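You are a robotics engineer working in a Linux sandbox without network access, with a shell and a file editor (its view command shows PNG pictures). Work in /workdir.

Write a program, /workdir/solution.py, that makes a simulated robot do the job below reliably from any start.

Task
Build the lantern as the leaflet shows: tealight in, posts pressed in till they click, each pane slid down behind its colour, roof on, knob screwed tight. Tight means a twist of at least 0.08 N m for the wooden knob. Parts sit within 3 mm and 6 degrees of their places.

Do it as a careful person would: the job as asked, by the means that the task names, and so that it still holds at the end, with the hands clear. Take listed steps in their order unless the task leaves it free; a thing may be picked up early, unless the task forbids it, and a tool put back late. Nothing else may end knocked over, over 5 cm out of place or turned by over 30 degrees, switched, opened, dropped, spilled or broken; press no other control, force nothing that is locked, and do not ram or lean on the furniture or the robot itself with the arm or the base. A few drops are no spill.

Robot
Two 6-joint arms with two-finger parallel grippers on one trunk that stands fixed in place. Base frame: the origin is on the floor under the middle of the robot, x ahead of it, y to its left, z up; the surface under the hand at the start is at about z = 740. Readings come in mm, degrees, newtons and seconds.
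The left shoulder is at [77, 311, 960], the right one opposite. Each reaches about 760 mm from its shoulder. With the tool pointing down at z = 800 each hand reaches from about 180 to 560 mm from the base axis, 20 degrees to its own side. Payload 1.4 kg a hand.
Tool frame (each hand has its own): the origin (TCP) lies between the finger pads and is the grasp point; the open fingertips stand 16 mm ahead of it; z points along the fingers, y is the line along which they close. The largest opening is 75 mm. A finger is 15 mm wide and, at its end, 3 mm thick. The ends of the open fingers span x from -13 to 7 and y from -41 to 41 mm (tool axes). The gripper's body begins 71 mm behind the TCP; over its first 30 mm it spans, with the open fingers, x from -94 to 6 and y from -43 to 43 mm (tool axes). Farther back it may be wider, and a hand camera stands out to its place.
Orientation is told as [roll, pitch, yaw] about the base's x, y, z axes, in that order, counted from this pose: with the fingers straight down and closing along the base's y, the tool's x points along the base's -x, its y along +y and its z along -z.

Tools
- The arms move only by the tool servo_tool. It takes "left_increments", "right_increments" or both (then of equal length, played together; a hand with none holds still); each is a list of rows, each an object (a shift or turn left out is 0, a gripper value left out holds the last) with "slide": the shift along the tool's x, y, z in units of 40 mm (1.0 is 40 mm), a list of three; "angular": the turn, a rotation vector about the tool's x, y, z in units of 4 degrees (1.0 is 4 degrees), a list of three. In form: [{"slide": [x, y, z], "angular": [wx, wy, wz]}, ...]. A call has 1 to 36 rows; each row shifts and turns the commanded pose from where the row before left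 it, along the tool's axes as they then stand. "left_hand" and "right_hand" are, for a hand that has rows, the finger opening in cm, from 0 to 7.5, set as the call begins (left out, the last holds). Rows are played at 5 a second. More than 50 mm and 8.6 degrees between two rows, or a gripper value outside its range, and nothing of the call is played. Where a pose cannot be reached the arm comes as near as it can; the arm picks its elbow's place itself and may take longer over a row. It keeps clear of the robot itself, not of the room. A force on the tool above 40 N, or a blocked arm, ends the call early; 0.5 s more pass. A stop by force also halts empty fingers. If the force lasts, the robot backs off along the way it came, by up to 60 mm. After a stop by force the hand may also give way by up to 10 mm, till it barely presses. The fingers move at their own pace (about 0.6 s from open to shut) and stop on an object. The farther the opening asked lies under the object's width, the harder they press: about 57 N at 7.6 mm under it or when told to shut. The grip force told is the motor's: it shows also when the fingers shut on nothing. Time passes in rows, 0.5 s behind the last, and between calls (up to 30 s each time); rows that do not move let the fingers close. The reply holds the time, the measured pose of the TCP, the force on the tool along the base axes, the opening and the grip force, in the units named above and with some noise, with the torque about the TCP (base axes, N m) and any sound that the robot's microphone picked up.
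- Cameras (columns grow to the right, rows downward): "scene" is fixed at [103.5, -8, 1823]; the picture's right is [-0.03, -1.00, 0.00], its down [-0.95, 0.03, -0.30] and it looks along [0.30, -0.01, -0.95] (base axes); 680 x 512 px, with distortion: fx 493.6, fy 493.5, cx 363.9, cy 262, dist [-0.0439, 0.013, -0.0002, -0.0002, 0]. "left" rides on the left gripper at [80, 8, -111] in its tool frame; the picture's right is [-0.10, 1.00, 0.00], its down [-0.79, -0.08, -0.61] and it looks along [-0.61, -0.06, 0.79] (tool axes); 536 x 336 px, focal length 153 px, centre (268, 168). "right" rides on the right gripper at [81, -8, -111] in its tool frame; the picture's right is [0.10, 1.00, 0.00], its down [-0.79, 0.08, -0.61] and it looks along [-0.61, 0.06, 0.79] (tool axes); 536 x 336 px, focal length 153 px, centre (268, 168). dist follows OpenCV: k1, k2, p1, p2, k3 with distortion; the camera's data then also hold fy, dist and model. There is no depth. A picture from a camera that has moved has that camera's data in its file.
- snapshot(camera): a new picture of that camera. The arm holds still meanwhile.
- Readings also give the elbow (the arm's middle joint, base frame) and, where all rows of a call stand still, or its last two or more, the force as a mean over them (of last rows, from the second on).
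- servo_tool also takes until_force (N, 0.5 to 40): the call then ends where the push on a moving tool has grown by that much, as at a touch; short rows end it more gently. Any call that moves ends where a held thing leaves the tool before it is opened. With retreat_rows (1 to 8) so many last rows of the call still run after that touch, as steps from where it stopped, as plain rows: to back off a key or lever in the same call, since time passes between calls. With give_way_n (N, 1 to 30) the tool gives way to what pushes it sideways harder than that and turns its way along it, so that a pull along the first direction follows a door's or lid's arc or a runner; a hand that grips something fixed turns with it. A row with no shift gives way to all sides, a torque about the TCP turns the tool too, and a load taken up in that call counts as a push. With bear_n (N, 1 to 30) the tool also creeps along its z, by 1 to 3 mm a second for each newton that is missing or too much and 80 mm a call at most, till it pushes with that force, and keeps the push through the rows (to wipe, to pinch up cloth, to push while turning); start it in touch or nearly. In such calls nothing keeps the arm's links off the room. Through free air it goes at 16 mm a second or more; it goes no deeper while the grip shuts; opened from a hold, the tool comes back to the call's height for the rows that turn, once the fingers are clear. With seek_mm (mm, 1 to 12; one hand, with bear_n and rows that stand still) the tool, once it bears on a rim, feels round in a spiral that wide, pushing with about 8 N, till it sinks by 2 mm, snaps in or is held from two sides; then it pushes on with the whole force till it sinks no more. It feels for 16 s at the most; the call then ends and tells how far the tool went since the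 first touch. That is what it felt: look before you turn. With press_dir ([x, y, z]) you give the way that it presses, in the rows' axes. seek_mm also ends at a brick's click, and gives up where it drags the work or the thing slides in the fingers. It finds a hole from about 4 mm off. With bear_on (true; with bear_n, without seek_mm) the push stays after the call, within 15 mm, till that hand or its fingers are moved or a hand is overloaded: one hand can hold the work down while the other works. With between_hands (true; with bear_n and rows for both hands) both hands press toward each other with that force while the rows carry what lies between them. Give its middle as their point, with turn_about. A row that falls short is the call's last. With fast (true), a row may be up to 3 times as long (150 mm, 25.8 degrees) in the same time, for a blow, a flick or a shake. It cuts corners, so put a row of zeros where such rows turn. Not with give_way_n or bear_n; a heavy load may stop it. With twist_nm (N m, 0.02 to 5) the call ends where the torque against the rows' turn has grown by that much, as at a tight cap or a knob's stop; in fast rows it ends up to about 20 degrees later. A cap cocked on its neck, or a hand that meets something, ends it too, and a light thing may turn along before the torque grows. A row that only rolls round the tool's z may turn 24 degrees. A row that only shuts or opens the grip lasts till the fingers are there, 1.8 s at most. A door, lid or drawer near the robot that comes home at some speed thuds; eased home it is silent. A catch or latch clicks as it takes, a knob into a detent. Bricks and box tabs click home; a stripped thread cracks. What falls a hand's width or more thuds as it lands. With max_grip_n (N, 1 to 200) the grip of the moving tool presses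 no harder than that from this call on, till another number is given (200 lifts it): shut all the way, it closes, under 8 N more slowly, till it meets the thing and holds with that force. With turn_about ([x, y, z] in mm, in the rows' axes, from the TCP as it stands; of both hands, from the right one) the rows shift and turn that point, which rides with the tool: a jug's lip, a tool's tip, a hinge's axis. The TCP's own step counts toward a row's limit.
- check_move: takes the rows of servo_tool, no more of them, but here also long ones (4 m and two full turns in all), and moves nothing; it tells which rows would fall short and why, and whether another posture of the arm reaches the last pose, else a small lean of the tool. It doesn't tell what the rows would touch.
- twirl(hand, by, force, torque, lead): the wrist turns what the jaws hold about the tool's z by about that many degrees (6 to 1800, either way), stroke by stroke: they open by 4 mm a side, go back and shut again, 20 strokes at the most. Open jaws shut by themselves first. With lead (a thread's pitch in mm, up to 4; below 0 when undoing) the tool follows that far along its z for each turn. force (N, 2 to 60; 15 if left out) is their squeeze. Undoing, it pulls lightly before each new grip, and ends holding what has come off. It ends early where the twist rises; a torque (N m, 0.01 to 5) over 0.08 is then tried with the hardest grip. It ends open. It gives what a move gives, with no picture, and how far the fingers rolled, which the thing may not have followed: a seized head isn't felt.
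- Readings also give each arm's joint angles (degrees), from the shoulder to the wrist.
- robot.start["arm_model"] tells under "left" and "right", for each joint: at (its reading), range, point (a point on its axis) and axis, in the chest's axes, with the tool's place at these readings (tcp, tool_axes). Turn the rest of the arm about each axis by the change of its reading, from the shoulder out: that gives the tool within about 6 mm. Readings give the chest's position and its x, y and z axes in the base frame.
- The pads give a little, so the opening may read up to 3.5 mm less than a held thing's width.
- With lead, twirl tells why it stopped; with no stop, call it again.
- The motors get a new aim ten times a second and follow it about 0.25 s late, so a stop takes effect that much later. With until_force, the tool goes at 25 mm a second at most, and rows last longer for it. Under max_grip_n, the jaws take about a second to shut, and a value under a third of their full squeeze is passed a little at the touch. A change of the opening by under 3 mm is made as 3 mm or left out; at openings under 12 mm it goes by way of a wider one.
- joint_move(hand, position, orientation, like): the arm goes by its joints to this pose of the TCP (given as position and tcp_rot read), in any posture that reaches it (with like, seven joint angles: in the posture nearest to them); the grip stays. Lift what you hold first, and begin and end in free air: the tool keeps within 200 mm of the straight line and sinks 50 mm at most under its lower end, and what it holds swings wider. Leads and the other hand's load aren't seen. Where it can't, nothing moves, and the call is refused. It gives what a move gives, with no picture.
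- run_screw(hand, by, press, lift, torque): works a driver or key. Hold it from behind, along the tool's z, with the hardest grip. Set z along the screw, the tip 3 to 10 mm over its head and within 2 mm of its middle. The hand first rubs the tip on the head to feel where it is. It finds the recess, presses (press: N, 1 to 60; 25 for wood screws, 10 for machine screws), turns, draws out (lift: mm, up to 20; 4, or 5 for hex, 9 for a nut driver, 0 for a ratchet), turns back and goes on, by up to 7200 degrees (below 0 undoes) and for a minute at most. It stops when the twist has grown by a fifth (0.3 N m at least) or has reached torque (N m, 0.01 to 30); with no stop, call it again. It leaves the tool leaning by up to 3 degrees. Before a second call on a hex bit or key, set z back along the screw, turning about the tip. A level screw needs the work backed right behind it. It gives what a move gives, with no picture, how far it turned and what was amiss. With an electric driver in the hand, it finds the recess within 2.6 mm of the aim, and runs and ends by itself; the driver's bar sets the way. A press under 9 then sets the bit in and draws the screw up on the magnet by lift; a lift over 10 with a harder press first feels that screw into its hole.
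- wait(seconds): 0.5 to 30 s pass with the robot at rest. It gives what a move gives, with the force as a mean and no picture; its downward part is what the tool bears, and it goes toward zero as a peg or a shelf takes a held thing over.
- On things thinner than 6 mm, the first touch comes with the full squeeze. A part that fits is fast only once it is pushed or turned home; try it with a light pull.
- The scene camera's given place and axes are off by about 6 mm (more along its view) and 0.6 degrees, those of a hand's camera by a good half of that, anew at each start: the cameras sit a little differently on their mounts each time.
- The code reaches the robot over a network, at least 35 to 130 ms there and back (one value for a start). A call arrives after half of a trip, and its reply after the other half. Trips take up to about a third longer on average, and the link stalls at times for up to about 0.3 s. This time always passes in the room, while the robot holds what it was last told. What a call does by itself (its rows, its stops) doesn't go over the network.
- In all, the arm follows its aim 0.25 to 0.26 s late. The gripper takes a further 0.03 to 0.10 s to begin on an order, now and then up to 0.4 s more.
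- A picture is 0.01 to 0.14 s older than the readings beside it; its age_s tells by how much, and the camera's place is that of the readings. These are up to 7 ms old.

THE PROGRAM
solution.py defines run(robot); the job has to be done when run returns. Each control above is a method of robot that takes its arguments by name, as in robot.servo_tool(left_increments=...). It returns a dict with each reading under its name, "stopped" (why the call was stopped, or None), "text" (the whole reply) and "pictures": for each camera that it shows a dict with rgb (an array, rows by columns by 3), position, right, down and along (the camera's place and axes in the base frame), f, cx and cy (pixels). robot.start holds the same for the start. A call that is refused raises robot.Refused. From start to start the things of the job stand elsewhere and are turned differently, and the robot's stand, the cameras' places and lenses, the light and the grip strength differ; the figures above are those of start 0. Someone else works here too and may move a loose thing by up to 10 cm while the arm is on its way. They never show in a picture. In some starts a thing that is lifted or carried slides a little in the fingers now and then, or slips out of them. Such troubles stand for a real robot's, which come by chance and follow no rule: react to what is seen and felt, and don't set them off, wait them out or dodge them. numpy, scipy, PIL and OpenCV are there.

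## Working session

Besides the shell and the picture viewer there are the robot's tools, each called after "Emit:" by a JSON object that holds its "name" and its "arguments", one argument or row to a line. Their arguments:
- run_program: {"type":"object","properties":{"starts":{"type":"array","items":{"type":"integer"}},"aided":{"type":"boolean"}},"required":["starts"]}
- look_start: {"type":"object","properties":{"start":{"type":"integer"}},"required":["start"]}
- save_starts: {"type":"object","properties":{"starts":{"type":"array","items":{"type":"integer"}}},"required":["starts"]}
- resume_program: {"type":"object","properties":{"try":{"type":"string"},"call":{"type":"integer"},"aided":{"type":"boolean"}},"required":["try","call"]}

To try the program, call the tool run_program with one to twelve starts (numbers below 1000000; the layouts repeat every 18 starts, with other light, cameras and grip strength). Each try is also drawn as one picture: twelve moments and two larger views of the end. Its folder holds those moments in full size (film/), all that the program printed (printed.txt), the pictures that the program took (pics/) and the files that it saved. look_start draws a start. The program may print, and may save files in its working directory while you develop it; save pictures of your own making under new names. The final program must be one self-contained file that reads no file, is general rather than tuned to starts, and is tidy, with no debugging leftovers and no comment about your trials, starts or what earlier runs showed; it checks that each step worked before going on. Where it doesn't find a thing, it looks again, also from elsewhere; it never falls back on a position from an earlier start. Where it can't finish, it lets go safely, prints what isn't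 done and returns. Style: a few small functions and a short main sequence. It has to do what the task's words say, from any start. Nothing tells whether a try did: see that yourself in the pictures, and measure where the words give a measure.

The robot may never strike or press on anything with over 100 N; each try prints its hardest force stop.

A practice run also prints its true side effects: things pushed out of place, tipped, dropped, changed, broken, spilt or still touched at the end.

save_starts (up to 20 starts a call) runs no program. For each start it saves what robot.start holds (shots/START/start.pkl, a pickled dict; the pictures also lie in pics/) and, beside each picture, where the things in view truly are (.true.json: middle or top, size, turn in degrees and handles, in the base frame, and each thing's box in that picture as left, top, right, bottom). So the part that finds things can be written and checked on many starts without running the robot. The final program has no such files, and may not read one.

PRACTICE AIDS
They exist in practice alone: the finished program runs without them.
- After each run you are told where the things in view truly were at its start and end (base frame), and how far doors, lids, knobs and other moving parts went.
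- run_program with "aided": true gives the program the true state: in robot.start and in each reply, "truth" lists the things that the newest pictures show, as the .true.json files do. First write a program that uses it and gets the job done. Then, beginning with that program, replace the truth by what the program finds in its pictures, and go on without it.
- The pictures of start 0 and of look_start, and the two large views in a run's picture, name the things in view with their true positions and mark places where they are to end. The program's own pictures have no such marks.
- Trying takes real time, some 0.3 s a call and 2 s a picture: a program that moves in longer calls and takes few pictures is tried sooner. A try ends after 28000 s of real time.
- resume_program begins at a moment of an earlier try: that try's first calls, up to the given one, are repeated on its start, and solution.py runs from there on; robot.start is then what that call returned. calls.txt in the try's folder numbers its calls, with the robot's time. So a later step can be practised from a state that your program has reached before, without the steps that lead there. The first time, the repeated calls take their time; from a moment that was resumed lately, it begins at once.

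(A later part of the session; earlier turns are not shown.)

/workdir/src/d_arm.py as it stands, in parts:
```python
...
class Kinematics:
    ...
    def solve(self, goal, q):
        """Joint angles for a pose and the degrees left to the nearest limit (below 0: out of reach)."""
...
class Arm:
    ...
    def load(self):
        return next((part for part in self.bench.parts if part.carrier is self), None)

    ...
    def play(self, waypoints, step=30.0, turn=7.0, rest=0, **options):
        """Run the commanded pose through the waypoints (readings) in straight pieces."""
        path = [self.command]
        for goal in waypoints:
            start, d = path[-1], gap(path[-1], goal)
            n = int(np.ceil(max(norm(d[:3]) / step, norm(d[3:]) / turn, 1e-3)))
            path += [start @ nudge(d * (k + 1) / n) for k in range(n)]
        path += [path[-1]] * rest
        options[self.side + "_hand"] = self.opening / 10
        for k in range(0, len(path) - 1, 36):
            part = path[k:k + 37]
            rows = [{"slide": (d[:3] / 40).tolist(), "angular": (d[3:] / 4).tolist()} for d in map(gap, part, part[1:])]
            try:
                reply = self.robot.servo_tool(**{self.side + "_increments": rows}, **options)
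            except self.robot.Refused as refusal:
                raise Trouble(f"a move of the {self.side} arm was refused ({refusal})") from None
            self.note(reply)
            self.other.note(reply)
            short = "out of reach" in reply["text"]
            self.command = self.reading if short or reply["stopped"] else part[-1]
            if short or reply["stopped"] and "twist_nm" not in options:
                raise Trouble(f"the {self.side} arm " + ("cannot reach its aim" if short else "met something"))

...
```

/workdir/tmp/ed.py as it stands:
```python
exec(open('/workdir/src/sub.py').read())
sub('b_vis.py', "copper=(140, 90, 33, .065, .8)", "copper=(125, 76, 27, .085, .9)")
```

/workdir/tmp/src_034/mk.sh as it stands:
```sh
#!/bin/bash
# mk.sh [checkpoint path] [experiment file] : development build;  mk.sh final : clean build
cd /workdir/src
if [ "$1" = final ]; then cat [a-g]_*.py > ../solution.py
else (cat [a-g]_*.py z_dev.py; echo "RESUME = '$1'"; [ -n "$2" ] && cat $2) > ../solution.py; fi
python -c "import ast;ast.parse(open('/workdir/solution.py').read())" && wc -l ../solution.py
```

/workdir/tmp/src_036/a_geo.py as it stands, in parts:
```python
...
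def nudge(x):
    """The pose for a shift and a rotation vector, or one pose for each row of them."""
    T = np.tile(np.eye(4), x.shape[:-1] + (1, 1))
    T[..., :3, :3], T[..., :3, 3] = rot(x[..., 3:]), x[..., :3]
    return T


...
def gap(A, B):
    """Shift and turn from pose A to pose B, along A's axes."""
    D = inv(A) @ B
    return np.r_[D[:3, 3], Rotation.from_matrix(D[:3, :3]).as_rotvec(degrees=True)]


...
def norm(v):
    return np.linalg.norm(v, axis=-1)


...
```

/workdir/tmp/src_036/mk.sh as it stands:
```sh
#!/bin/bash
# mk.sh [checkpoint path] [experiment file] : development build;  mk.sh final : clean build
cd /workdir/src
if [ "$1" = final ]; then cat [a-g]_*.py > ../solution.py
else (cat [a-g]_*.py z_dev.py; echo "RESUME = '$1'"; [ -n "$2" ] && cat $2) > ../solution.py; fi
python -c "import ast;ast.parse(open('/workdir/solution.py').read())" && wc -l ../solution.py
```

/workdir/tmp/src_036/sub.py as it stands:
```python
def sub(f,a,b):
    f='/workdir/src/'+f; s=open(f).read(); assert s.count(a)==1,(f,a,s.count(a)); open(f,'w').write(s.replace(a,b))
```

View /workdir/tmp/a.png

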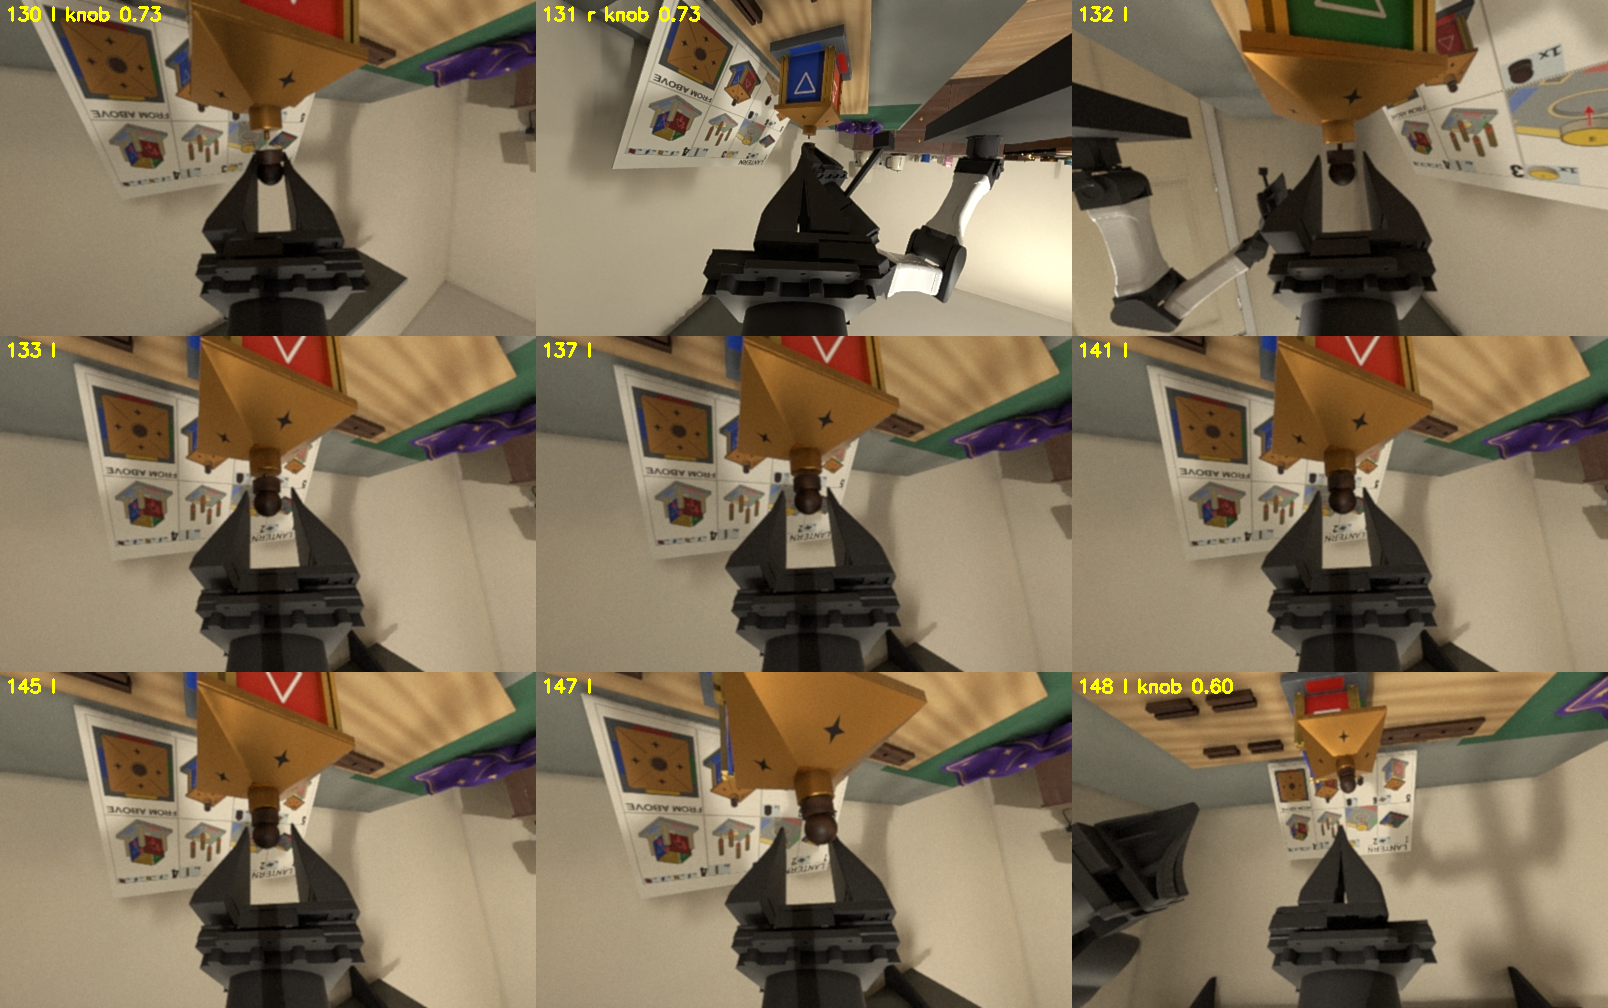

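```bash
cd /workdir; cat > tmp/lagq.py <<'E'
import pickle, sys, numpy as np
exec(open('/workdir/src/a_geo.py').read())
np.set_printoptions(precision=1, suppress=True, linewidth=220)
run, a, b = sys.argv[1], int(sys.argv[2]), int(sys.argv[3])
for c in pickle.load(open(f'/workdir/runs/{run}/calls.pkl','rb')):
    if a <= c['n'] <= b:
        d = gap(c['command'], c['reading'])
        dq = np.linalg.solve(c['J'], d)
        print(c['n'], c['side'][0], c['by'][:6].ljust(6), 'T', c['T'][:3,3], 'lag', (c['reading']-c['command'])[:3,3], 'q', c['q'], 'dq', np.round(dq,2), 'F', np.array(c['force']), 'M', c['torque'])
E
python tmp/lagq.py 041_start73 500 515; echo; python tmp/lagq.py 041_start73 605 650; echo;  python tmp/lagq.py 041_start72 588 610
```

```text
500 l settle T [ -1.2  -1.9 168. ] lag [ 0.7 -1.6  0.9] q [ 43.4  46.8  52.9  65.2 132.1  72.5] dq [-0.1  0.2 -0.6  0.  -0.6 -0.5] F [-4.7  7.3 -1. ] M [-0.08, 0.02, -0.06]
501 l settle T [ -2.1  -1.2 166.6] lag [ 0.4 -1.4 -0.1] q [ 43.4  46.7  53.2  65.2 132.1  72.5] dq [-0.2  0.6 -1.3  0.8 -0.9 -0.4] F [ 1.9 -2.3  1.2] M [-0.04, 0.04, -0.07]
502 l settle T [ -2.    0.1 164.8] lag [ 0.4 -0.1 -2.5] q [ 43.4  46.2  54.7  64.  132.4  72.4] dq [-0.3  0.4 -0.3  0.1 -0.9 -0.5] F [ 3.1 -4.3 -1. ] M [-0.09, 0.01, -0.02]
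503 l finger T [ -1.7  -0.5 166.4] lag [ 0.7 -0.7 -0.8] q [ 43.5  45.6  55.5  63.1 132.6  72.4] dq [-0.1 -0.3  0.7 -1.  -0.6 -0.5] F [ 1.5 -0.7 -0.2] M [-0.02, -0.04, 0.05]
504 l line   T [  0.1   3.5 164.4] lag [0.5 0.3 0.7] q [ 26.7  30.1  84.2  29.2  60.8 -27.9] dq [ 0.  -0.1  0.1 -0.1  0.4  0.6] F [-6.1  0.9 -0.6] M [-0.04, -0.06, 0.04]
505 l finger T [  0.4   3.1 165.1] lag [ 0.8 -0.1  1.4] q [ 26.7  30.1  83.9  29.3  60.8 -28.1] dq [ 0.1 -0.1 -0.1 -0.1  0.4  0.4] F [-4.4  1.8 -1.1] M [-0.04, -0.01, 0.02]
506 l line   T [ -1.9  -1.8 168.6] lag [ 0.  -0.6  1.5] q [ 43.4  45.7  54.7  63.7 132.1  72. ] dq [-0.  -0.4  0.4 -0.5 -0.2 -0.3] F [-5.9  8.  -2. ] M [-0.08, 0.01, -0.08]
507 l settle T [ -1.5  -1.4 167.7] lag [ 0.5 -0.6  1.7] q [ 43.4  45.8  54.7  63.6 132.1  72. ] dq [-0.1 -0.6  0.7 -0.9 -0.5 -0.5] F [-0.8  1.   0.9] M [0.05, 0.03, -0.08]
508 l finger T [ -2.   -1.6 165.4] lag [-0.  -0.8 -0.7] q [ 43.4  46.5  53.8  64.5 132.   72.2] dq [-0.1  0.1 -0.2 -0.  -0.5 -0.4] F [-4.1  5.2 -1.1] M [-0.02, -0.05, 0.02]
509 l line   T [ -0.9   4.9 164.4] lag [-0.5  1.7  1.1] q [ 26.5  29.8  84.6  29.2  60.4 -28.3] dq [-0.2 -0.4  0.4 -0.  -0.   0.1] F [-7.   2.4  0.3] M [0.0, -0.07, 0.04]
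510 l finger T [  0.6   4.2 166.2] lag [1.  1.  2.9] q [ 26.5  30.1  83.7  29.8  60.5 -28.5] dq [-0.2 -0.1 -0.6  0.6 -0.  -0. ] F [-4.8  1.8 -0.4] M [-0.02, -0.01, 0.05]
511 l line   T [ -1.6  -1.7 168.5] lag [ 0.3 -0.5  1.7] q [ 43.3  45.2  55.6  62.7 131.8  71.4] dq [-0.1 -0.9  1.1 -1.3 -0.6 -1. ] F [-6.7  7.5 -1.9] M [-0.06, 0.03, -0.04]
512 l settle T [ -1.9  -1.4 167.2] lag [ 0.3 -0.5  1.5] q [ 43.4  46.1  54.1  64.3 132.1  72.3] dq [-0.2 -0.6  0.6 -0.8 -0.7 -0.7] F [ 2.4 -3.7  1.3] M [-0.05, 0.09, -0.03]
513 l finger T [ -1.7  -0.1 167.2] lag [0.5 0.8 1.5] q [ 43.3  46.2  54.2  64.4 132.3  72.5] dq [-0.2 -0.7  0.8 -0.8 -0.5 -0.6] F [ 0.   0.4 -0.2] M [-0.03, 0.0, 0.03]
514 l line   T [  0.1   3.5 166.6] lag [0.5 0.3 3.6] q [ 26.7  29.8  84.3  29.1  60.6 -28.2] dq [-0.  -0.5  0.1 -0.1  0.1  0.2] F [-8.1  1.4 -0.4] M [0.03, -0.05, 0.09]
515 l finger T [  0.4   3.4 166.5] lag [0.8 0.2 3.5] q [ 26.7  29.9  84.1  29.2  60.5 -28.4] dq [-0.1 -0.4 -0.1 -0.   0.1  0. ] F [-6.   1.3 -0.9] M [-0.01, 0.02, 0.05]

605 l finger T [ -1.1  -0.4 162.4] lag [-1.8  2.9  4.7] q [ 43.3  46.2  55.4  62.7 132.6  71.8] dq [-0.1 -1.4  1.3 -0.5 -0.1 -0.8] F [-5.   7.2 -0.9] M [0.01, -0.08, 0.01]
606 l line   T [ -1.5   5.4 163.7] lag [-1.4  1.8  5.1] q [ 26.4  29.6  85.1  28.7  59.8 -28.9] dq [-0.2 -0.8  0.2  0.5 -0.3 -0.1] F [-7.5  1.3 -2.5] M [-0.02, -0.09, 0.06]
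607 l finger T [ -0.8   6.2 164.3] lag [-0.7  2.6  5.7] q [ 26.2  29.6  85.1  28.8  59.7 -29.3] dq [-0.3 -0.8  0.1  0.5 -0.4 -0.3] F [-1.  -0.1  0.7] M [0.0, 0.01, 0.03]
608 l line   T [ -3.9   1.7 167.6] lag [-2.1  2.4  5.5] q [ 43.2  43.9  58.2  61.  131.9  70.7] dq [-0.1 -1.9  2.2 -1.3 -0.3 -0.9] F [-0.3  0.4 -1. ] M [-0.05, 0.03, -0.08]
609 l settle T [ -0.9   0.7 163.7] lag [-0.9  3.1  5.2] q [ 43.1  45.4  56.4  61.8 132.   71.1] dq [-0.3 -2.1  2.6 -1.9 -0.5 -1.4] F [ 1.4 -1.2  0.2] M [0.06, 0.03, 0.01]
610 l settle T [ -2.   -0.6 162.8] lag [-1.4  2.8  5.3] q [ 43.4  46.4  54.8  63.4 132.3  71.9] dq [-0.2 -1.5  1.5 -0.7 -0.3 -0.9] F [-4.1  5.3 -2.7] M [-0.01, -0.04, -0.06]
611 l finger T [ -1.9   0.2 161.8] lag [-1.3  3.6  4.3] q [ 43.3  46.4  55.   63.3 132.3  72. ] dq [-0.3 -1.5  1.7 -0.8 -0.4 -0.9] F [ 0.8  0.3 -0.1] M [0.02, 0.02, -0.04]
612 l line   T [ -1.1   6.  163.9] lag [-1.   2.4  5.6] q [ 26.1  29.5  85.5  28.2  59.3 -29. ] dq [-0.4 -0.9  0.4  0.1 -0.8 -0. ] F [ 4.8 -3.1  0. ] M [-0.03, 0.06, 0.07]
613 l finger T [ -1.3   5.9 164.2] lag [-1.2  2.3  5.9] q [ 26.1  29.6  85.2  28.6  59.4 -29. ] dq [-0.4 -0.9  0.3  0.3 -0.7 -0.1] F [-3.6  1.8 -1.5] M [-0.05, 0.0, 0.0]
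614 l line   T [ -2.4   2.  166.6] lag [-0.7  2.7  4.8] q [ 43.1  44.7  56.9  61.9 132.   70.8] dq [-0.2 -1.1  0.9 -0.4 -0.3 -1. ] F [-5.6  6.6 -2.4] M [0.03, -0.03, -0.01]
615 l settle T [ -2.7   0.6 165. ] lag [-1.6  3.3  6.4] q [ 43.2  45.2  56.5  62.1 132.   71.3] dq [-0.3 -1.7  1.5 -0.6 -0.5 -1.1] F [-6.2  7.4 -1.3] M [-0.02, -0.02, 0.01]
616 l settle T [ -1.8  -0.9 162.3] lag [-1.5  2.8  5.9] q [ 43.4  45.8  56.1  62.1 132.3  71.6] dq [-0.2 -1.7  1.6 -0.8 -0.3 -1.1] F [-4.4  6.6 -2.1] M [-0.05, 0.06, -0.05]
617 l finger T [ -2.6  -0.9 160.3] lag [-2.3  2.8  3.8] q [ 43.4  46.1  55.9  62.5 132.2  71.8] dq [-0.2 -1.3  1.4 -0.4 -0.5 -0.9] F [ 1.8 -2.1  1.2] M [-0.05, 0.06, -0.04]
618 l line   T [ -2.    6.7 163.6] lag [-1.9  3.1  5.6] q [ 26.2  29.6  85.1  29.1  59.7 -29.2] dq [-0.3 -0.8 -0.1  1.1 -0.5 -0.4] F [-7.1  1.5 -2.2] M [-0.07, -0.05, 0.03]
619 l finger T [ -1.1   8.1 163.5] lag [-1.   4.5  5.5] q [ 26.   29.6  85.1  29.   59.7 -29.2] dq [-0.5 -0.8 -0.1  1.1 -0.5 -0.3] F [-2.4  0.7  1. ] M [0.05, 0.03, 0.03]
621 l line   T [ -3.8   2.3 167.2] lag [-2.3  3.   5.7] q [ 43.2  44.5  57.2  62.  131.8  70.8] dq [-0.2 -1.5  1.1 -0.2 -0.5 -0.9] F [-5.4  7.3 -2.5] M [-0.05, 0.0, -0.04]
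623 l settle T [ -1.4   0.6 163.9] lag [-1.9  3.2  6.4] q [ 43.2  45.6  56.1  62.1 132.1  71.1] dq [-0.2 -1.7  1.5 -0.6 -0.5 -1.4] F [-7.4  8.6 -2.6] M [-0.09, 0.05, -0.07]
624 l settle T [ -0.7   0.1 162.3] lag [-1.1  3.7  6.4] q [ 43.2  46.   55.8  62.3 132.2  71.6] dq [-0.4 -1.8  1.7 -0.9 -0.6 -1.4] F [-5.6  4.9 -1.8] M [-0.02, 0.01, -0.02]
625 l settle T [ -2.1  -1.2 162. ] lag [-1.9  3.1  6.7] q [ 43.5  46.1  55.8  62.5 132.6  72.2] dq [-0.2 -1.8  1.7 -0.8 -0.3 -1.1] F [ 1.9 -2.5  0.9] M [0.01, 0.04, -0.05]
626 l finger T [ -3.3  -1.  160. ] lag [-3.1  3.3  4.7] q [ 43.5  46.3  55.7  62.9 132.4  72.3] dq [-0.2 -1.8  1.9 -0.7 -0.4 -1. ] F [-0.6  1.1 -1. ] M [-0.02, -0.01, 0.02]
627 l line   T [ -1.4   7.5 164. ] lag [-1.3  3.9  6. ] q [ 26.2  29.6  85.   29.2  60.  -28.9] dq [-0.4 -0.8 -0.2  1.2 -0.2 -0.1] F [-0.1 -0.3 -0.9] M [0.05, -0.05, 0.07]
628 l finger T [ -1.8   8.2 162.6] lag [-1.7  4.5  4.6] q [ 26.1  29.5  85.5  28.8  60.  -28.9] dq [-0.4 -0.9  0.3  0.8 -0.2 -0.1] F [ 4.5 -2.7  0.3] M [0.04, 0.07, 0.07]
629 l line   T [ -3.8   2.1 168.2] lag [-2.1  2.9  6.7] q [ 43.2  44.3  57.3  61.9 131.9  70.9] dq [-0.2 -1.7  1.5 -0.5 -0.5 -1. ] F [ 3.3 -2.7  1.7] M [-0.02, 0.09, -0.04]
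630 l settle T [ -2.    0.5 163.6] lag [-2.   3.3  6.7] q [ 43.3  45.5  56.3  62.2 132.2  71.3] dq [-0.2 -1.9  1.9 -0.9 -0.4 -1.2] F [-4.5  7.1 -1.7] M [-0.03, 0.04, -0.04]
631 l settle T [ -2.2   0.7 162.7] lag [-2.5  4.4  7.2] q [ 43.3  45.7  56.   62.4 132.2  71.6] dq [-0.3 -2.2  2.2 -1.  -0.4 -1.4] F [-2.8  6.5 -1. ] M [-0.01, 0.03, -0.06]
632 l settle T [ -2.2  -0.  160.9] lag [-2.9  4.7  6.2] q [ 43.3  46.3  55.4  62.9 132.3  71.9] dq [-0.3 -2.   2.  -0.6 -0.5 -1.2] F [-6.   9.2 -2.4] M [-0.02, -0.01, -0.05]
633 l finger T [ -2.3  -0.4 159.5] lag [-3.   4.3  4.8] q [ 43.3  46.4  55.5  62.9 132.1  72.3] dq [-0.3 -1.9  2.2 -0.7 -0.6 -0.9] F [-2.5  3.9  0.2] M [0.0, -0.04, 0.05]
634 l line   T [ -1.7  10.7 163.6] lag [-1.6  7.   5.6] q [ 25.9  29.2  85.5  29.1  59.9 -29.3] dq [-0.7 -1.1  0.3  1.3 -0.3 -0.6] F [-7.7  2.6 -1.1] M [0.0, -0.1, 0.09]
635 l finger T [ -1.2   9.2 164.8] lag [-1.2  5.5  6.8] q [ 26.   29.4  85.1  29.3  59.9 -29.4] dq [-0.6 -1.  -0.1  1.4 -0.3 -0.6] F [1.1 0.6 0.3] M [0.03, 0.0, 0.08]
636 l line   T [ -3.5   4.5 169. ] lag [-1.9  5.3  7.5] q [ 43.   43.8  58.1  61.4 131.8  70.4] dq [-0.5 -2.2  2.2 -1.  -0.6 -1.5] F [-4.4  6.8 -1.8] M [-0.03, -0.01, -0.08]
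637 l settle T [ -3.5   4.1 162.8] lag [-3.5  8.6  6.2] q [ 43.3  45.5  56.5  62.7 132.9  71.5] dq [-0.4 -2.5  3.  -0.8  0.2 -1.4] F [-5.3  8.1 -1.4] M [0.01, 0.03, -0.05]
638 l settle T [ -3.    2.9 163. ] lag [-4.5 10.7  7. ] q [ 43.3  46.3  55.1  63.9 132.8  71.9] dq [-0.3 -2.   1.9  0.7  0.6 -1.3] F [-6.9 10.1 -1.8] M [-0.03, -0.05, -0.03]
639 l settle T [ -3.4   2.9 160. ] lag [-6.  13.2  4.9] q [ 43.3  46.2  55.9  63.2 132.7  71.8] dq [-0.4 -2.   2.2  1.1  0.7 -1.2] F [ 3.4 -4.1  1.5] M [0.12, 0.02, 0.0]
640 l finger T [ -5.1   3.8 159.3] lag [-7.7 14.1  4.1] q [ 43.4  46.3  55.9  63.7 132.8  71.7] dq [-0.3 -2.   2.4  1.4  0.8 -1.5] F [-4.4  7.5 -0.4] M [0.08, 0.02, 0.11]
641 l line   T [ -4.   11.9 162.2] lag [-3.9  8.2  4.2] q [ 26.   28.8  86.3  29.   60.2 -28.8] dq [-0.7 -1.5  1.1  1.  -0.  -0. ] F [-5.5  1.6 -2.4] M [0.0, -0.04, 0.13]
642 l finger T [ -2.4  11.  164.5] lag [-2.3  7.3  6.5] q [ 26.   29.   85.7  29.2  60.2 -29.3] dq [-0.6 -1.4  0.5  1.3  0.  -0.5] F [-4.8  2.4 -1.9] M [0.04, -0.03, 0.08]
644 l line   T [ -2.8  12.4 172. ] lag [-1.3 13.1 10.3] q [ 42.8  43.6  58.1  62.3 133.6  70.2] dq [-0.6 -2.5  2.3 -0.2  1.3 -1.8] F [-4.3  8.1 -1.1] M [-0.02, 0.06, -0.08]
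646 l settle T [  0.9   9.7 170.4] lag [ 0.5 20.4 15.1] q [ 43.1  45.6  55.5  63.5 134.9  70.4] dq [-0.5 -2.6  1.9  0.7  3.6 -2.8] F [-3.1 11.8  2.2] M [0.05, 0.09, -0.17]
647 l settle T [ -0.1   9.6 167.9] lag [ 0.7 28.8 17.8] q [ 43.2  46.1  55.2  64.  135.1  71.1] dq [-0.5 -2.6  1.5  2.2  5.6 -3. ] F [-2.5 11.3  2.6] M [0.05, 0.15, -0.18]
648 l settle T [ -0.4   8.8 167.1] lag [ 1.  36.3 20.1] q [ 43.3  46.2  55.1  64.2 135.   71.3] dq [-0.5 -2.5  0.7  3.9  7.4 -3.3] F [ 4.6  0.7 10.3] M [0.17, 0.29, -0.19]
649 l finger T [ -8.8   7.  159.9] lag [-7.5 34.4 13. ] q [ 43.5  46.1  56.   64.8 132.8  71.6] dq [-0.5 -2.7  1.9  4.5  5.2 -2.9] F [1.5 2.8 6.4] M [0.15, 0.06, -0.11]
650 l line   T [ -4.2  11.5 162.1] lag [-4.3  8.3  4.1] q [ 26.   28.9  86.2  29.   60.1 -28.9] dq [-0.7 -1.4  0.9  1.3 -0.1 -0.3] F [-5.4  2.5 -3.3] M [-0.04, -0.04, 0.07]

588 l finger T [ -2.3  -0.8 161.5] lag [ 2.  -0.8  2.2] q [ 47.7  27.7  85.6  39.7 127.4  54.9] dq [-0.1  0.1 -0.6  0.1 -0.2 -0.3] F [0.1 0.4 0.1] M [-0.03, -0.03, -0.01]
589 l line   T [  1.8   1.9 161.4] lag [ 1.5 -0.7  3.5] q [ 28.4  24.4  92.2  30.2  51.9 -44.8] dq [-0.1 -0.3 -0.1 -0.4 -0.1  0.9] F [-6.2  3.1  1.8] M [0.09, -0.01, 0.07]
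590 l finger T [  3.6   1.9 160.7] lag [ 3.2 -0.6  2.7] q [ 28.3  24.8  91.7  30.4  51.8 -45. ] dq [-0.2  0.1 -0.5 -0.3 -0.1  0.7] F [-3.2  1.3 -0.1] M [0.03, -0.05, 0.06]
591 l line   T [ -0.1  -2.8 164.4] lag [ 2.2 -1.5  3.1] q [ 47.3  27.3  85.6  38.9 126.5  53.9] dq [-0.3 -0.3 -0.1 -0.6 -0.7 -0.8] F [-3.4  6.2 -0.7] M [-0.03, 0.02, -0.06]
592 l settle T [ -1.3  -2.2 161.8] lag [ 2.5 -2.   2.4] q [ 47.6  27.8  85.3  39.8 127.1  54.8] dq [-0.2  0.1 -0.5 -0.3 -0.5 -0.4] F [-4.   5.5 -1.3] M [-0.02, 0.02, -0.07]
593 l settle T [ -2.5  -0.8 160.2] lag [ 2.  -1.4  1. ] q [ 47.6  27.8  85.6  39.8 127.2  54.8] dq [-0.2  0.2 -0.6 -0.  -0.4 -0.3] F [ 2.4 -2.7  0. ] M [-0.04, 0.03, -0.03]
594 l settle T [ -2.1  -1.3 161.2] lag [ 2.3 -1.8  1.1] q [ 47.6  27.8  85.4  39.9 127.2  54.8] dq [-0.2  0.4 -0.9  0.3 -0.4 -0.2] F [-1.5  2.7 -1.8] M [-0.03, 0.03, -0.05]
595 l finger T [ -1.9  -0.9 162. ] lag [ 2.4 -1.4  2. ] q [ 47.6  27.3  86.2  39.1 127.4  54.8] dq [-0.1 -0.1 -0.2 -0.6 -0.2 -0.2] F [ 3.6 -4.8  1.8] M [0.08, 0.11, -0.03]
596 l line   T [  1.7   1.6 162.1] lag [ 1.3 -1.   4.2] q [ 28.4  24.3  92.3  30.   51.8 -44.6] dq [-0.1 -0.3 -0.1 -0.5 -0.1  1. ] F [-5.9  3.5  0. ] M [0.0, 0.01, 0.04]
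597 l finger T [  3.1   1.7 160.5] lag [ 2.7 -0.8  2.6] q [ 28.2  24.7  92.   30.1  51.7 -44.8] dq [-0.2  0.1 -0.4 -0.4 -0.3  0.8] F [-5.7  1.5  0.1] M [0.02, 0.01, 0.06]
598 l line   T [ -0.   -3.4 164.5] lag [ 2.3 -2.1  3.2] q [ 47.4  27.4  85.5  39.  126.5  53.8] dq [-0.2 -0.1 -0.3 -0.5 -0.6 -0.8] F [-4.9  6.4 -1.4] M [-0.05, 0.05, -0.07]
599 l settle T [ -1.6  -2.1 161.9] lag [ 2.3 -2.4  2.6] q [ 47.5  27.6  85.5  39.5 127.   54.6] dq [-0.1  0.  -0.5 -0.4 -0.5 -0.6] F [1.  0.1 1.3] M [0.0, 0.02, -0.07]
600 l settle T [ -2.3  -0.3 160.3] lag [ 2.1 -1.3  1.2] q [ 47.5  27.6  85.9  39.5 127.   54.6] dq [-0.2  0.1 -0.3 -0.4 -0.6 -0.7] F [ 2.5 -3.3  1.6] M [0.01, 0.04, -0.04]
601 l settle T [ -2.6  -1.2 160.6] lag [ 1.8 -1.7  0.8] q [ 47.6  27.6  85.8  39.5 127.   54.7] dq [-0.2  0.1 -0.3 -0.4 -0.6 -0.7] F [-0.8  2.6 -1.6] M [0.0, 0.02, -0.05]
602 l finger T [ -1.9  -1.5 162.6] lag [ 2.5 -2.   2.8] q [ 47.6  27.5  85.7  39.5 127.3  54.8] dq [-0.2  0.  -0.5 -0.4 -0.4 -0.5] F [ 3.  -4.3  3.5] M [0.09, 0.16, -0.01]
603 l line   T [  0.3   1.3 163. ] lag [0. 0. 0.] q [ 33.9  15.8 106.1  11.2  74.6 -12.7] dq [-0.  0. -0.  0. -0. -0.] F [ 0.4 -0.1  0.1] M [0.06, 0.0, -0.06]
604 l finger T [ -0.4   1.6 161.8] lag [-0.7  0.3 -1.2] q [ 33.9  15.7 106.3  11.   74.7 -12.7] dq [ 0.  -0.1  0.4 -0.3  0.   0. ] F [-1.3  1.3 -0.4] M [-0.01, 0.03, -0.08]
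606 l line   T [ -1.6  -1.2 161.1] lag [ 0.2  0.  -0.4] q [ 47.4  27.6  85.7  39.6 126.9  54.8] dq [-0.1  0.1 -0.1  0.1 -0.1  0.3] F [-4.1  5.9 -2.1] M [-0.03, 0.0, -0.04]
608 l finger T [ -1.8  -0.8 160.6] lag [ 0.2  0.3 -0.9] q [ 47.5  27.8  85.5  39.8 127.   54.9] dq [-0.1  0.3 -0.3  0.4 -0.   0.4] F [-0.1  0.2  0.2] M [0.0, -0.04, 0.03]
609 l line   T [ -1.3  -0.1 160.2] lag [0. 0. 0.] q [ 46.9  24.5  91.5  31.9 124.6  47.5] dq [-0.  0. -0. -0. -0. -0.] F [-2.1  3.3 -0.1] M [-0.04, -0.03, 0.0]
610 l finger T [ -1.4  -0.1 160.3] lag [-0.1  0.   0.1] q [ 46.9  24.4  91.5  31.9 124.6  47.5] dq [ 0. -0.  0.  0.  0.  0.] F [-1.2  0.9  0.3] M [-0.04, 0.03, -0.01]
```

```bash
cd /workdir; cat > tmp/drift.py <<'E'
import pickle, sys, glob, numpy as np
exec(open('/workdir/src/a_geo.py').read())
np.set_printoptions(precision=1, suppress=True, linewidth=220)
for run in sorted(glob.glob('/workdir/runs/%s*/calls.pkl' % sys.argv[1])):
    C = pickle.load(open(run,'rb'))
    # return strokes: 'line' calls of the left arm at the lantern top with high q5
    S = [c for c in C if c['side']=='left' and c['by']=='line' and norm(c['T'][:2,3])<12 and 155<c['T'][2,3]<172]
    if len(S)<30: print(run, len(S)); continue
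    S = S[2:42]
    q5 = np.array([c['q'][5] for c in S]); hi = q5>q5.mean()
    out=[]
    for m in (hi, ~hi):
        L = np.array([(c['reading']-c['command'])[:3,3] for c,k in zip(S,m) if k]); k=np.arange(len(L))
        p = np.polyfit(k, L, 1)
        out += [p[1], p[1]+20*p[0]]
    print(run.split('/')[-2], 'open %s -> %s | shut %s -> %s'%tuple(out), 'q', S[np.argmax(q5)]['q'])
E
python tmp/drift.py 041; python tmp/drift.py 036; python - <<'E'
import pickle,glob
s=pickle.load(open(glob.glob('/workdir/shots/*/start.pkl')[0],'rb'))
print(s['arm_model']['left']['range']); print([k for k in s])
E
tail -5 runs/041_start73/calls.txt | cut -c1-600; ls runs/041_start73
```

```text
041_start64 open [ 1.4  0.5 -1.5] -> [ 3.9 -2.2 -1.1] | shut [ 0.  -0.2  1.9] -> [ 2.3 -0.9  1.9] q [ 43.2  35.6  73.3  41.  126.3  44.1]
041_start65 open [-0.7 -0.1 -1.4] -> [-5.5 -4.8  1.6] | shut [-0.1 -0.1  2.1] -> [-1.2 -2.   3.8] q [ 45.5  34.6  74.6  40.1 129.4  50.6]
041_start66 open [-0.5 -0.2  0.5] -> [-1.4 -3.9  2.4] | shut [ 0.3 -1.1  3.1] -> [-0.4 -1.8  2.2] q [ 43.6  35.6  73.7  41.3 125.1  47.6]
041_start67 open [ 0.3 -0.4  0.2] -> [-2.1 -4.8 -1.1] | shut [ 0.4 -0.6  2.5] -> [ 0.7 -1.7  2. ] q [ 42.4  38.7  70.1  45.  125.5  45.6]
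041_start68 open [ 0.9 -0.   0.1] -> [ 2.2  2.  -2.1] | shut [ 0.8 -0.1  2.6] -> [1.2 0.7 1.4] q [ 43.8  47.5  52.   65.3 131.9  65.9]
041_start69 open [-0.6 -1.4  0.6] -> [-2.3 -2.9  0.2] | shut [ 0.3 -0.6  2.3] -> [ 1.2 -0.9  1.8] q [ 42.9  36.1  73.1  42.2 125.4  51.9]
041_start70 open [1.3 1.3 0.9] -> [-1.5  5.4  5.1] | shut [1.5 0.6 2.7] -> [-0.2  5.   5.5] q [ 43.8  34.4  74.   41.3 127.9  49.6]
041_start71 open [ 1.  -0.9  1.8] -> [-4.9 -3.   1. ] | shut [1.1 0.1 2.4] -> [-2.  -1.7  2.9] q [ 44.1  45.8  55.6  62.4 131.8  69. ]
041_start72 open [-0.2 -1.4  1.7] -> [ 2.4 -1.9  3.6] | shut [ 0.4 -0.5  3.1] -> [ 1.9 -1.   4.1] q [ 47.6  27.1  85.1  40.1 127.   54.5]
041_start73 open [ 1.7 -1.4  1.2] -> [-1.9  2.9  5.9] | shut [ 0.4 -0.3  0.9] -> [-1.7  3.7  6.2] q [ 43.4  45.7  54.7  63.7 132.1  72. ]
041_start74 open [-1.   0.3  3.5] -> [-3.3  2.2  2. ] | shut [0.5 1.4 2.9] -> [-1.3  1.7  2.8] q [ 42.7  36.8  70.6  44.6 126.6  48.5]
041_start75 open [-1.3 -0.  -0.5] -> [-0.1  2.2 -2.4] | shut [-0.4 -0.4  2.4] -> [1.6 0.1 1.9] q [ 42.1  37.5  71.1  44.  125.2  44. ]
036_start42 open [-1.4 -0.1  2.3] -> [-1.6 -1.2  4.5] | shut [-0.6 -0.1  2.9] -> [-1.7  0.5  2.8] q [ 40.3  38.6  69.5  47.  122.1  48.2]
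036_start43 open [-0.7 -0.5  0.1] -> [-3.  -0.3  1.6] | shut [ 0.4 -0.3  2. ] -> [-1.3  0.4  2.2] q [ 47.7  48.2  51.5  55.2 129.3  53. ]
036_start44 open [-1.   0.4 -0.5] -> [ 3.2  4.5 -1.7] | shut [ 0.  -1.5  2.1] -> [1.5 1.6 0.8] q [ 43.7  35.5  73.8  40.5 128.5  45.3]
036_start45 open [-0.7  0.4  0.5] -> [-8.3 -3.4 -2.9] | shut [-0.4  0.5  1.7] -> [-1.8 -1.1  1.9] q [ 51.2  31.4  81.7  34.6 124.   41.1]
/workdir/runs/036_start46/calls.pkl 0
036_start47 open [-0.8  0.3  1.5] -> [ 0.1 -0.8 -0.5] | shut [ 0.3 -0.8  3.7] -> [ 0.9 -1.2  2.8] q [ 42.7  27.7  86.7  25.4 119.7  33.5]
036_start48 open [ 0.9  0.2 -0. ] -> [ 0.9  0.1 -2.3] | shut [ 1.4 -0.8  2.8] -> [ 1.3 -2.4  3.3] q [ 43.   35.   74.3  40.8 125.3  46. ]
036_start50 open [0.4 1.5 1.8] -> [-4.7 -0.9  3.3] | shut [0.2 1.4 2.2] -> [-3.2  1.   2. ] q [ 44.2  45.5  56.   62.6 132.3  66.3]
036_start51 open [-0.6 -0.2  1.3] -> [1.7 0.3 3.7] | shut [-0.   0.3  2.2] -> [0.9 1.8 2.9] q [ 42.3  35.7  73.   42.4 125.2  51.5]
/workdir/runs/036_start52/calls.pkl 0
036_start53 open [-0.8  0.3  0.3] -> [-10.    3.2   4.1] | shut [-0.2 -0.9  3. ] -> [-5.5  4.4  4.4] q [ 43.8  45.9  54.5  63.9 132.8  70. ]
/workdir/runs/036_start55/calls.pkl 0
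[[-148.0, 173.0], [-88.0, 118.0], [0.0, 0.0], [2.0, 175.0], [-88.0, 88.0], [2.0, 178.0], [-118.0, 118.0]]
['stopped', 'text', 't', 'left_position', 'left_tcp_rot', 'left_wrist_force', 'left_wrist_torque', 'left_grip_width', 'left_grip_force', 'left_joint angles', 'left_elbow', 'right_position', 'right_tcp_rot', 'right_wrist_force', 'right_wrist_torque', 'right_grip_width', 'right_grip_force', 'right_joint angles', 'right_elbow', 'chest position', 'chest axes', 'pictures', 'arm_model']
812 1285.9 s servo_tool
813 1286.0 s snapshot
814 1289.1 s servo_tool
815 1289.2 s snapshot
816 1310.6 s servo_tool
calls.pkl
calls.txt
cp_101.pkl
cp_138.pkl
cp_179.pkl
cp_21.pkl
cp_220.pkl
cp_261.pkl
cp_301.pkl
cp_343.pkl
cp_385.pkl
cp_425.pkl
cp_62.pkl
film
film.png
log.pkl
pics
printed.txt
solution.py
```

```bash
cd /workdir; cat > solution.py <<'E'
import numpy as np
def run(robot):
    def go(slide, ang, n):
        for _ in range(n):
            r = robot.servo_tool(left_increments=[{"slide": slide, "angular": ang}] * 36)
        r = robot.wait(seconds=1)
        print(slide, ang, n, r["left_position"], r["left_tcp_rot"], r["t"])
        return r
    r = go([0, 0, 0], [0, 0, 0], 1)
    print(r["text"])
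    go([0, 0.004, 0], [0, 0, 0.04], 5)      # 28.8 mm, 28.8 deg
    go([0, -0.004, 0], [0, 0, -0.04], 5)
    go([0, 0.0004, 0], [0, 0, 0.004], 30)   # 17.3 mm, 17.3 deg
    go([0, -0.0014, 0], [0, 0, -0.014], 15)   # 30.2 mm or 21.6
    go([0, 0, 0], [0, 0, 0.0004], 100)   # 5.8 deg
E
```

```text
(no output)
```

Emit:
{"name": "run_program", "arguments": {
  "starts": [2],
  "aided": true
}}

```text
start 2: the program ran to its end; ended at 1221 s after 162 calls; force stops 0; side effects: none; picture: runs/042_start2/film.png
truly, at the start (base frame, mm): beeswax tealight middle [510.0, -380.0, 756.0], turned -113.0 degrees; red glass pane middle [442.0, -265.0, 798.0], turned -90.0 degrees; blue glass pane middle [542.0, -150.0, 798.0], turned -90.0 degrees; yellow glass pane middle [442.0, -155.0, 798.0], turned -90.0 degrees; green glass pane middle [542.0, -260.0, 798.0], turned -90.0 degrees; lantern roof middle [434.0, 234.0, 777.0], turned -61.0 degrees; grooved lantern post middle [553.0, 325.0, 807.0], turned -90.0 degrees; grooved lantern post middle [553.0, 265.0, 807.0], turned -90.0 degrees; grooved lantern post middle [553.0, 205.0, 807.0], turned -90.0 degrees; grooved lantern post middle [553.0, 145.0, 807.0], turned -90.0 degrees; wooden knob middle [505.0, 380.0, 766.0], turned -90.0 degrees; purple moon cloth middle [418.0, 605.0, 763.0], its own corners [[350.0, 643.0, 740.0], [337.0, 532.0, 741.0], [557.0, 514.0, 740.0], [476.0, 714.0, 740.0]], 38% lying open; slate lantern base middle [485.0, 10.0, 759.0], turned -90.0 degrees; lantern board middle [485.0, 10.0, 752.0], turned -90.0 degrees
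truly, at the end (base frame, mm): beeswax tealight middle [510.0, -380.0, 756.0], turned -113.0 degrees; red glass pane middle [442.0, -265.0, 798.0], turned -90.0 degrees; blue glass pane middle [542.0, -150.0, 798.0], turned -90.0 degrees; yellow glass pane middle [442.0, -155.0, 798.0], turned -90.0 degrees; green glass pane middle [542.0, -260.0, 798.0], turned -90.0 degrees; lantern roof middle [434.0, 234.0, 777.0], turned -61.0 degrees; grooved lantern post middle [553.0, 325.0, 807.0], turned -90.0 degrees; grooved lantern post middle [553.0, 265.0, 807.0], turned -90.0 degrees; grooved lantern post middle [553.0, 205.0, 807.0], turned -90.0 degrees; grooved lantern post middle [553.0, 145.0, 807.0], turned -90.0 degrees; wooden knob middle [505.0, 380.0, 766.0], turned -90.0 degrees; slate lantern base middle [485.0, 10.0, 759.0], turned -90.0 degrees; purple moon cloth middle [418.0, 605.0, 763.0], its own corners [[350.0, 643.0, 740.0], [337.0, 532.0, 741.0], [557.0, 514.0, 740.0], [476.0, 714.0, 740.0]], 38% lying open; lantern board middle [485.0, 10.0, 752.0], turned -90.0 degrees
[0, 0, 0] [0, 0, 0] 1 [255.1, 469.9, 970.3] [0.6, 0.1, 0.3] 9.3
t: 9.3
left_position: [255.1, 469.9, 970.3]
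left_tcp_rot: [0.6, 0.1, 0.3]
left_wrist_force: [0.4, -0.1, -0.3]
left_mean force: [-0.09, 0.04, 0.08]
left_wrist_torque: [0.0, 0.0, 0.01]
left_grip_width: 75.0
left_grip_force: 0.0
left_joint angles: [-35.1, 4.4, 0.0, 102.2, 73.1, 90.6, -34.8]
left_elbow: [93.2, 322.9, 1222.9]
right_position: [299.9, -146.5, 971.0]
right_tcp_rot: [0.3, -0.1, 0.3]
right_wrist_force: [-0.7, 0.4, 0.6]
right_mean force: [-0.17, 0.05, 0.3]
right_wrist_torque: [-0.03, 0.0, -0.01]
right_grip_width: 75.0
right_grip_force: 0.1
right_joint angles: [28.3, 10.9, 0.0, 94.7, 74.2, 89.7, 28.0]
right_elbow: [120.9, -267.1, 1218.9]
chest position: [-0.1, 0.0, 960.0]
chest axes: [[1.0, 0.0, 0.0], [0.0, 1.0, 0.0], [0.0, 0.0, 1.0]]
[0, 0.004, 0] [0, 0, 0.04] 5 [263.5, 504.0, 971.2] [0.7, 0.4, -28.3] 49.7
[0, -0.004, 0] [0, 0, -0.04] 5 [255.0, 468.8, 970.3] [0.5, 0.3, 0.0] 90.0
[0, 0.0004, 0] [0, 0, 0.004] 30 [254.3, 469.2, 969.7] [0.3, 0.6, -21.0] 324.5
[0, -0.0014, 0] [0, 0, -0.014] 15 [250.0, 416.6, 969.1] [0.4, 0.3, 10.7] 442.5
[0, 0, 0] [0, 0, 0.0004] 100 [250.1, 416.3, 969.1] [0.5, 0.2, 10.8] 1220.7
```

```bash
cd /workdir/src; python - <<'E'
exec(open('/workdir/src/sub.py').read())
sub('d_arm.py', '''            path += [start @ nudge(d * (k + 1) / n) for k in range(n)]
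''', '''            for k in range(n):      # the robot takes a row in tenths of a mm and hundredths of a degree
                row = gap(path[-1], start @ nudge(d * (k + 1) / n))
                path.append(path[-1] @ nudge(np.r_[row[:3].round(1), row[3:].round(2)]))
''')
E
./mk.sh /workdir/runs/041_start73/cp_425.pkl
```

```text
1427 ../solution.py
```

Emit:
{"name": "resume_program", "arguments": {
  "try": "041_start73",
  "call": 425,
  "aided": true
}}

```text
start 73: the program ran to its end; ended at 973 s after 207 calls; force stops 0; side effects: none; picture: runs/043_start73/film.png
truly, at the start (base frame, mm): beeswax tealight middle [540.0, -383.0, 756.0], turned -108.0 degrees; red glass pane middle [442.0, -265.0, 798.0], turned -90.0 degrees; blue glass pane middle [542.0, -150.0, 798.0], turned -90.0 degrees; yellow glass pane middle [442.0, -155.0, 798.0], turned -90.0 degrees; green glass pane middle [542.0, -260.0, 798.0], turned -90.0 degrees; lantern roof middle [449.0, 230.0, 777.0], turned -82.0 degrees; grooved lantern post middle [553.0, 325.0, 807.0], turned -90.0 degrees; grooved lantern post middle [553.0, 265.0, 807.0], turned -90.0 degrees; grooved lantern post middle [553.0, 205.0, 807.0], turned -90.0 degrees; grooved lantern post middle [553.0, 145.0, 807.0], turned -90.0 degrees; wooden knob middle [496.0, 403.0, 762.0], turned 90.0 degrees; purple moon cloth middle [418.0, 605.0, 763.0], its own corners [[350.0, 643.0, 740.0], [337.0, 532.0, 741.0], [557.0, 514.0, 740.0], [476.0, 714.0, 740.0]], 38% lying open
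truly, at the end (base frame, mm): red glass pane middle [443.0, 9.0, 818.0], turned -90.0 degrees; blue glass pane middle [487.0, -35.0, 818.0], turned -180.0 degrees; lantern roof middle [487.0, 9.0, 891.0], turned -89.0 degrees; grooved lantern post middle [443.0, 53.0, 814.0], turned -90.0 degrees; grooved lantern post middle [443.0, -35.0, 814.0], turned -90.0 degrees; grooved lantern post middle [531.0, -35.0, 814.0], turned -90.0 degrees; wooden knob middle [487.0, 9.0, 927.0], turned 179.0 degrees; slate lantern base middle [487.0, 9.0, 759.0], turned -90.0 degrees; lantern board middle [486.0, 9.0, 752.0], turned -90.0 degrees; lantern leaflet middle [711.0, 23.0, 873.0], turned -91.0 degrees
  fingers l 40 -> 39.9 0.2
[626 965s]     look l 34 0.90 jump [ 0.3 -0.   0.1  0.   0.   0. ] base [ 1.6 -1.1 -0.5]
[629 967s]     look l 35 0.96 jump [ 0.6  0.5  0.  -0.1  0.1  0. ] base [ 1.6 -1.1 -0.5]
[630 967s]     look r 36 0.81 jump [ 0.   0.1  0.1 -0.   0.   0. ] base [ 1.3 -2.1 -0.3]
[630 967s]      at_home knob [35, 36] 0.71 () moved [ 0.4  1.7  0.2  0.   0.  -0. ] | est [  1.6  -0.4 158. ] true [  2.  -1. 158.] tilt 0
The lantern is built.
[630 967s]     swing lack 1.15 2 [ -4.9  24.3 188.1]
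[631 969s]     swing l [ -7.4  23.7 230.3] yaw 7 lean 40 lag [-2.4 -0.7  2.3]
[632 973s]     swing l [-72.1 189.6 198.7] yaw -64 lean 55 lag [-2.1 -0.4 -1.4]
[632 973s] END cpu 33 wall 1091
```

```bash
cd /workdir; python tmp/drift.py 043; python tmp/lagq.py 043_start73 606 630 | cut -c1-190
```

```text
043_start73 open [ 0.1 -0.6  0.6] -> [ 0.2 -0.6  0.2] | shut [ 0.5 -0.4  1.8] -> [ 0.8 -1.2  3.9] q [ 42.2  36.2  72.8  43.  125.8  52.9]
606 l line   T [  0.8   2.8 159.6] lag [0.5 0.2 1.6] q [ 24.8  36.3  74.3  41.5  51.4 -44.8] dq [-0.  -0.3  0.3 -0.4  0.1  0.3] F [ 5.4 -0.3  6.6] M [0.16, 0.12, 0.08]
607 l finger T [ -0.3   3.5 158.6] lag [-0.6  0.8  0.6] q [ 24.8  36.3  74.5  41.5  51.4 -44.9] dq [-0.  -0.5  0.7 -0.5  0.1  0.2] F [ 1.3 -0.1  1.5] M [0.02, 0.04, 0.05]
608 l line   T [ -2.3  -2.4 161.2] lag [ 0.  -1.2 -0.3] q [ 42.2  36.3  73.4  42.1 125.8  52.7] dq [-0.  -0.1  0.2 -0.5 -0.4 -0.4] F [-5.   5.5 -1.5] M [-0.06, 0.0, -0.1]
609 l settle T [ -2.4  -1.  160.9] lag [ 0.1 -0.7 -0.7] q [ 42.2  36.2  73.6  42.1 126.1  52.9] dq [-0.  -0.3  0.7 -0.9 -0.4 -0.6] F [ 2.6 -2.3  1. ] M [0.0, -0.01, 0.0]
610 l finger T [ -1.4  -1.  161.7] lag [ 1.1 -0.7  0.1] q [ 42.1  36.4  73.1  42.5 126.2  53.3] dq [-0.1 -0.1  0.2 -0.6 -0.3 -0.2] F [-3.9  3.8 -0.3] M [-0.07, -0.14, 0.04]
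611 l line   T [  0.7   1.1 161.4] lag [ 0.4 -1.5  3.3] q [ 24.9  36.1  74.6  40.8  51.  -44.2] dq [-0.  -0.6  0.5 -1.  -0.3  0.9] F [-6.9  2.5  1.6] M [0.11, -0.04, 0.1]
612 l finger T [  0.4   1.  159.8] lag [ 0.1 -1.6  1.7] q [ 24.9  36.2  74.6  40.8  51.1 -44.5] dq [ 0.1 -0.4  0.6 -1.  -0.2  0.5] F [-1.4  0.9  1. ] M [-0.07, -0.01, 0.01]
613 l line   T [ -2.   -1.  161.8] lag [0.3 0.2 0.3] q [ 42.1  36.   73.9  41.6 125.9  52.6] dq [-0.1 -0.6  1.  -1.2 -0.3 -0.5] F [-5.4  5.  -1.1] M [-0.09, 0.01, -0.07]
614 l finger T [ -0.9  -0.7 161.8] lag [1.4 0.5 0.3] q [ 42.   36.   73.9  41.5 126.   52.5] dq [-0.2 -0.5  0.9 -1.3 -0.2 -0.7] F [ 3.3 -2.   2.8] M [0.1, 0.15, 0.0]
615 l line   T [  0.8   0.4 161.7] lag [0. 0. 0.] q [ 28.1  27.7  89.5  21.7  66.5 -19. ] dq [-0.  0. -0.  0. -0. -0.] F [ 3.5 -1.5  2.4] M [0.17, -0.04, 0.03]
616 l finger T [  0.9   1.1 161.5] lag [ 0.1  0.7 -0.2] q [ 28.   27.7  89.5  21.7  66.4 -19. ] dq [-0.1 -0.1  0.1 -0.1  0.   0. ] F [ 1.4 -0.6  1.7] M [0.02, 0.05, 0.04]
618 l line   T [ -0.2  -0.7 161.9] lag [1.1 1.2 0.4] q [ 42.   36.2  73.6  41.6 126.1  52.2] dq [-0.1 -0.3  0.6 -0.8  0.2 -0.3] F [-4.8  5.6 -1.4] M [-0.05, 0.02, -0.09]
620 l settle T [  0.2  -1.1 162.6] lag [2.1 1.6 1.2] q [ 42.   36.8  72.4  42.8 126.   52.7] dq [-0.2  0.  -0.2  0.   0.2 -0. ] F [-3.7  4.5 -1.8] M [0.0, -0.05, 0.01]
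621 l settle T [ -2.4  -0.8 159.2] lag [ 0.6  2.5 -1.5] q [ 42.1  36.7  73.1  42.6 126.   52.7] dq [-0.2  0.1  0.1  0.1  0.1 -0. ] F [-2.9  3.4 -0.6] M [-0.05, -0.08, 0.04]
622 l settle T [ -1.8  -1.8 161. ] lag [ 0.3  2.1 -1.3] q [ 42.2  36.7  72.8  42.6 126.   52.7] dq [-0.1  0.2 -0.1  0.3  0.2  0.1] F [-0.5  1.2 -0.7] M [-0.03, 0.02, -0.03]
623 l finger T [ -2.7  -1.7 160.1] lag [-0.5  2.2 -2.2] q [ 42.2  36.4  73.4  42.3 125.9  52.7] dq [-0.1 -0.   0.4 -0.   0.1  0.1] F [ 4.9 -4.2  1.1] M [0.02, 0.02, -0.04]
624 l line   T [ -1.4  -0.6 159.7] lag [0. 0. 0.] q [ 41.8  34.8  76.4  38.5 124.5  49.6] dq [-0.  0. -0. -0. -0. -0.] F [-3.8  5.3  0.4] M [-0.09, -0.09, -0.15]
625 l finger T [ -1.4  -0.1 160.3] lag [0.1 0.5 0.5] q [ 41.8  34.8  76.5  38.5 124.8  49.7] dq [ 0.  -0.1  0.1 -0.   0.3  0.1] F [ 1.4  0.3 -0.8] M [0.01, 0.04, -0.08]
627 l ease   T [ -1.6   0.1 160.2] lag [ 0.5  0.4 -0.1] q [ 41.7  34.8  76.5  38.6 124.8  49.7] dq [-0.1  0.1 -0.2  0.2  0.   0.1] F [-0.9  0.9 -1.7] M [-0.06, 0.01, -0.05]
628 l line   T [ -3.1  -0.4 193.9] lag [-1.5 -0.5 -2.4] q [ 41.9  34.2  69.7  46.3 124.8  49.9] dq [ 0.1 -0.   0.5 -0.2  0.   0.2] F [ 0.   1.3 -2.2] M [-0.04, 0.0, -0.04]
```

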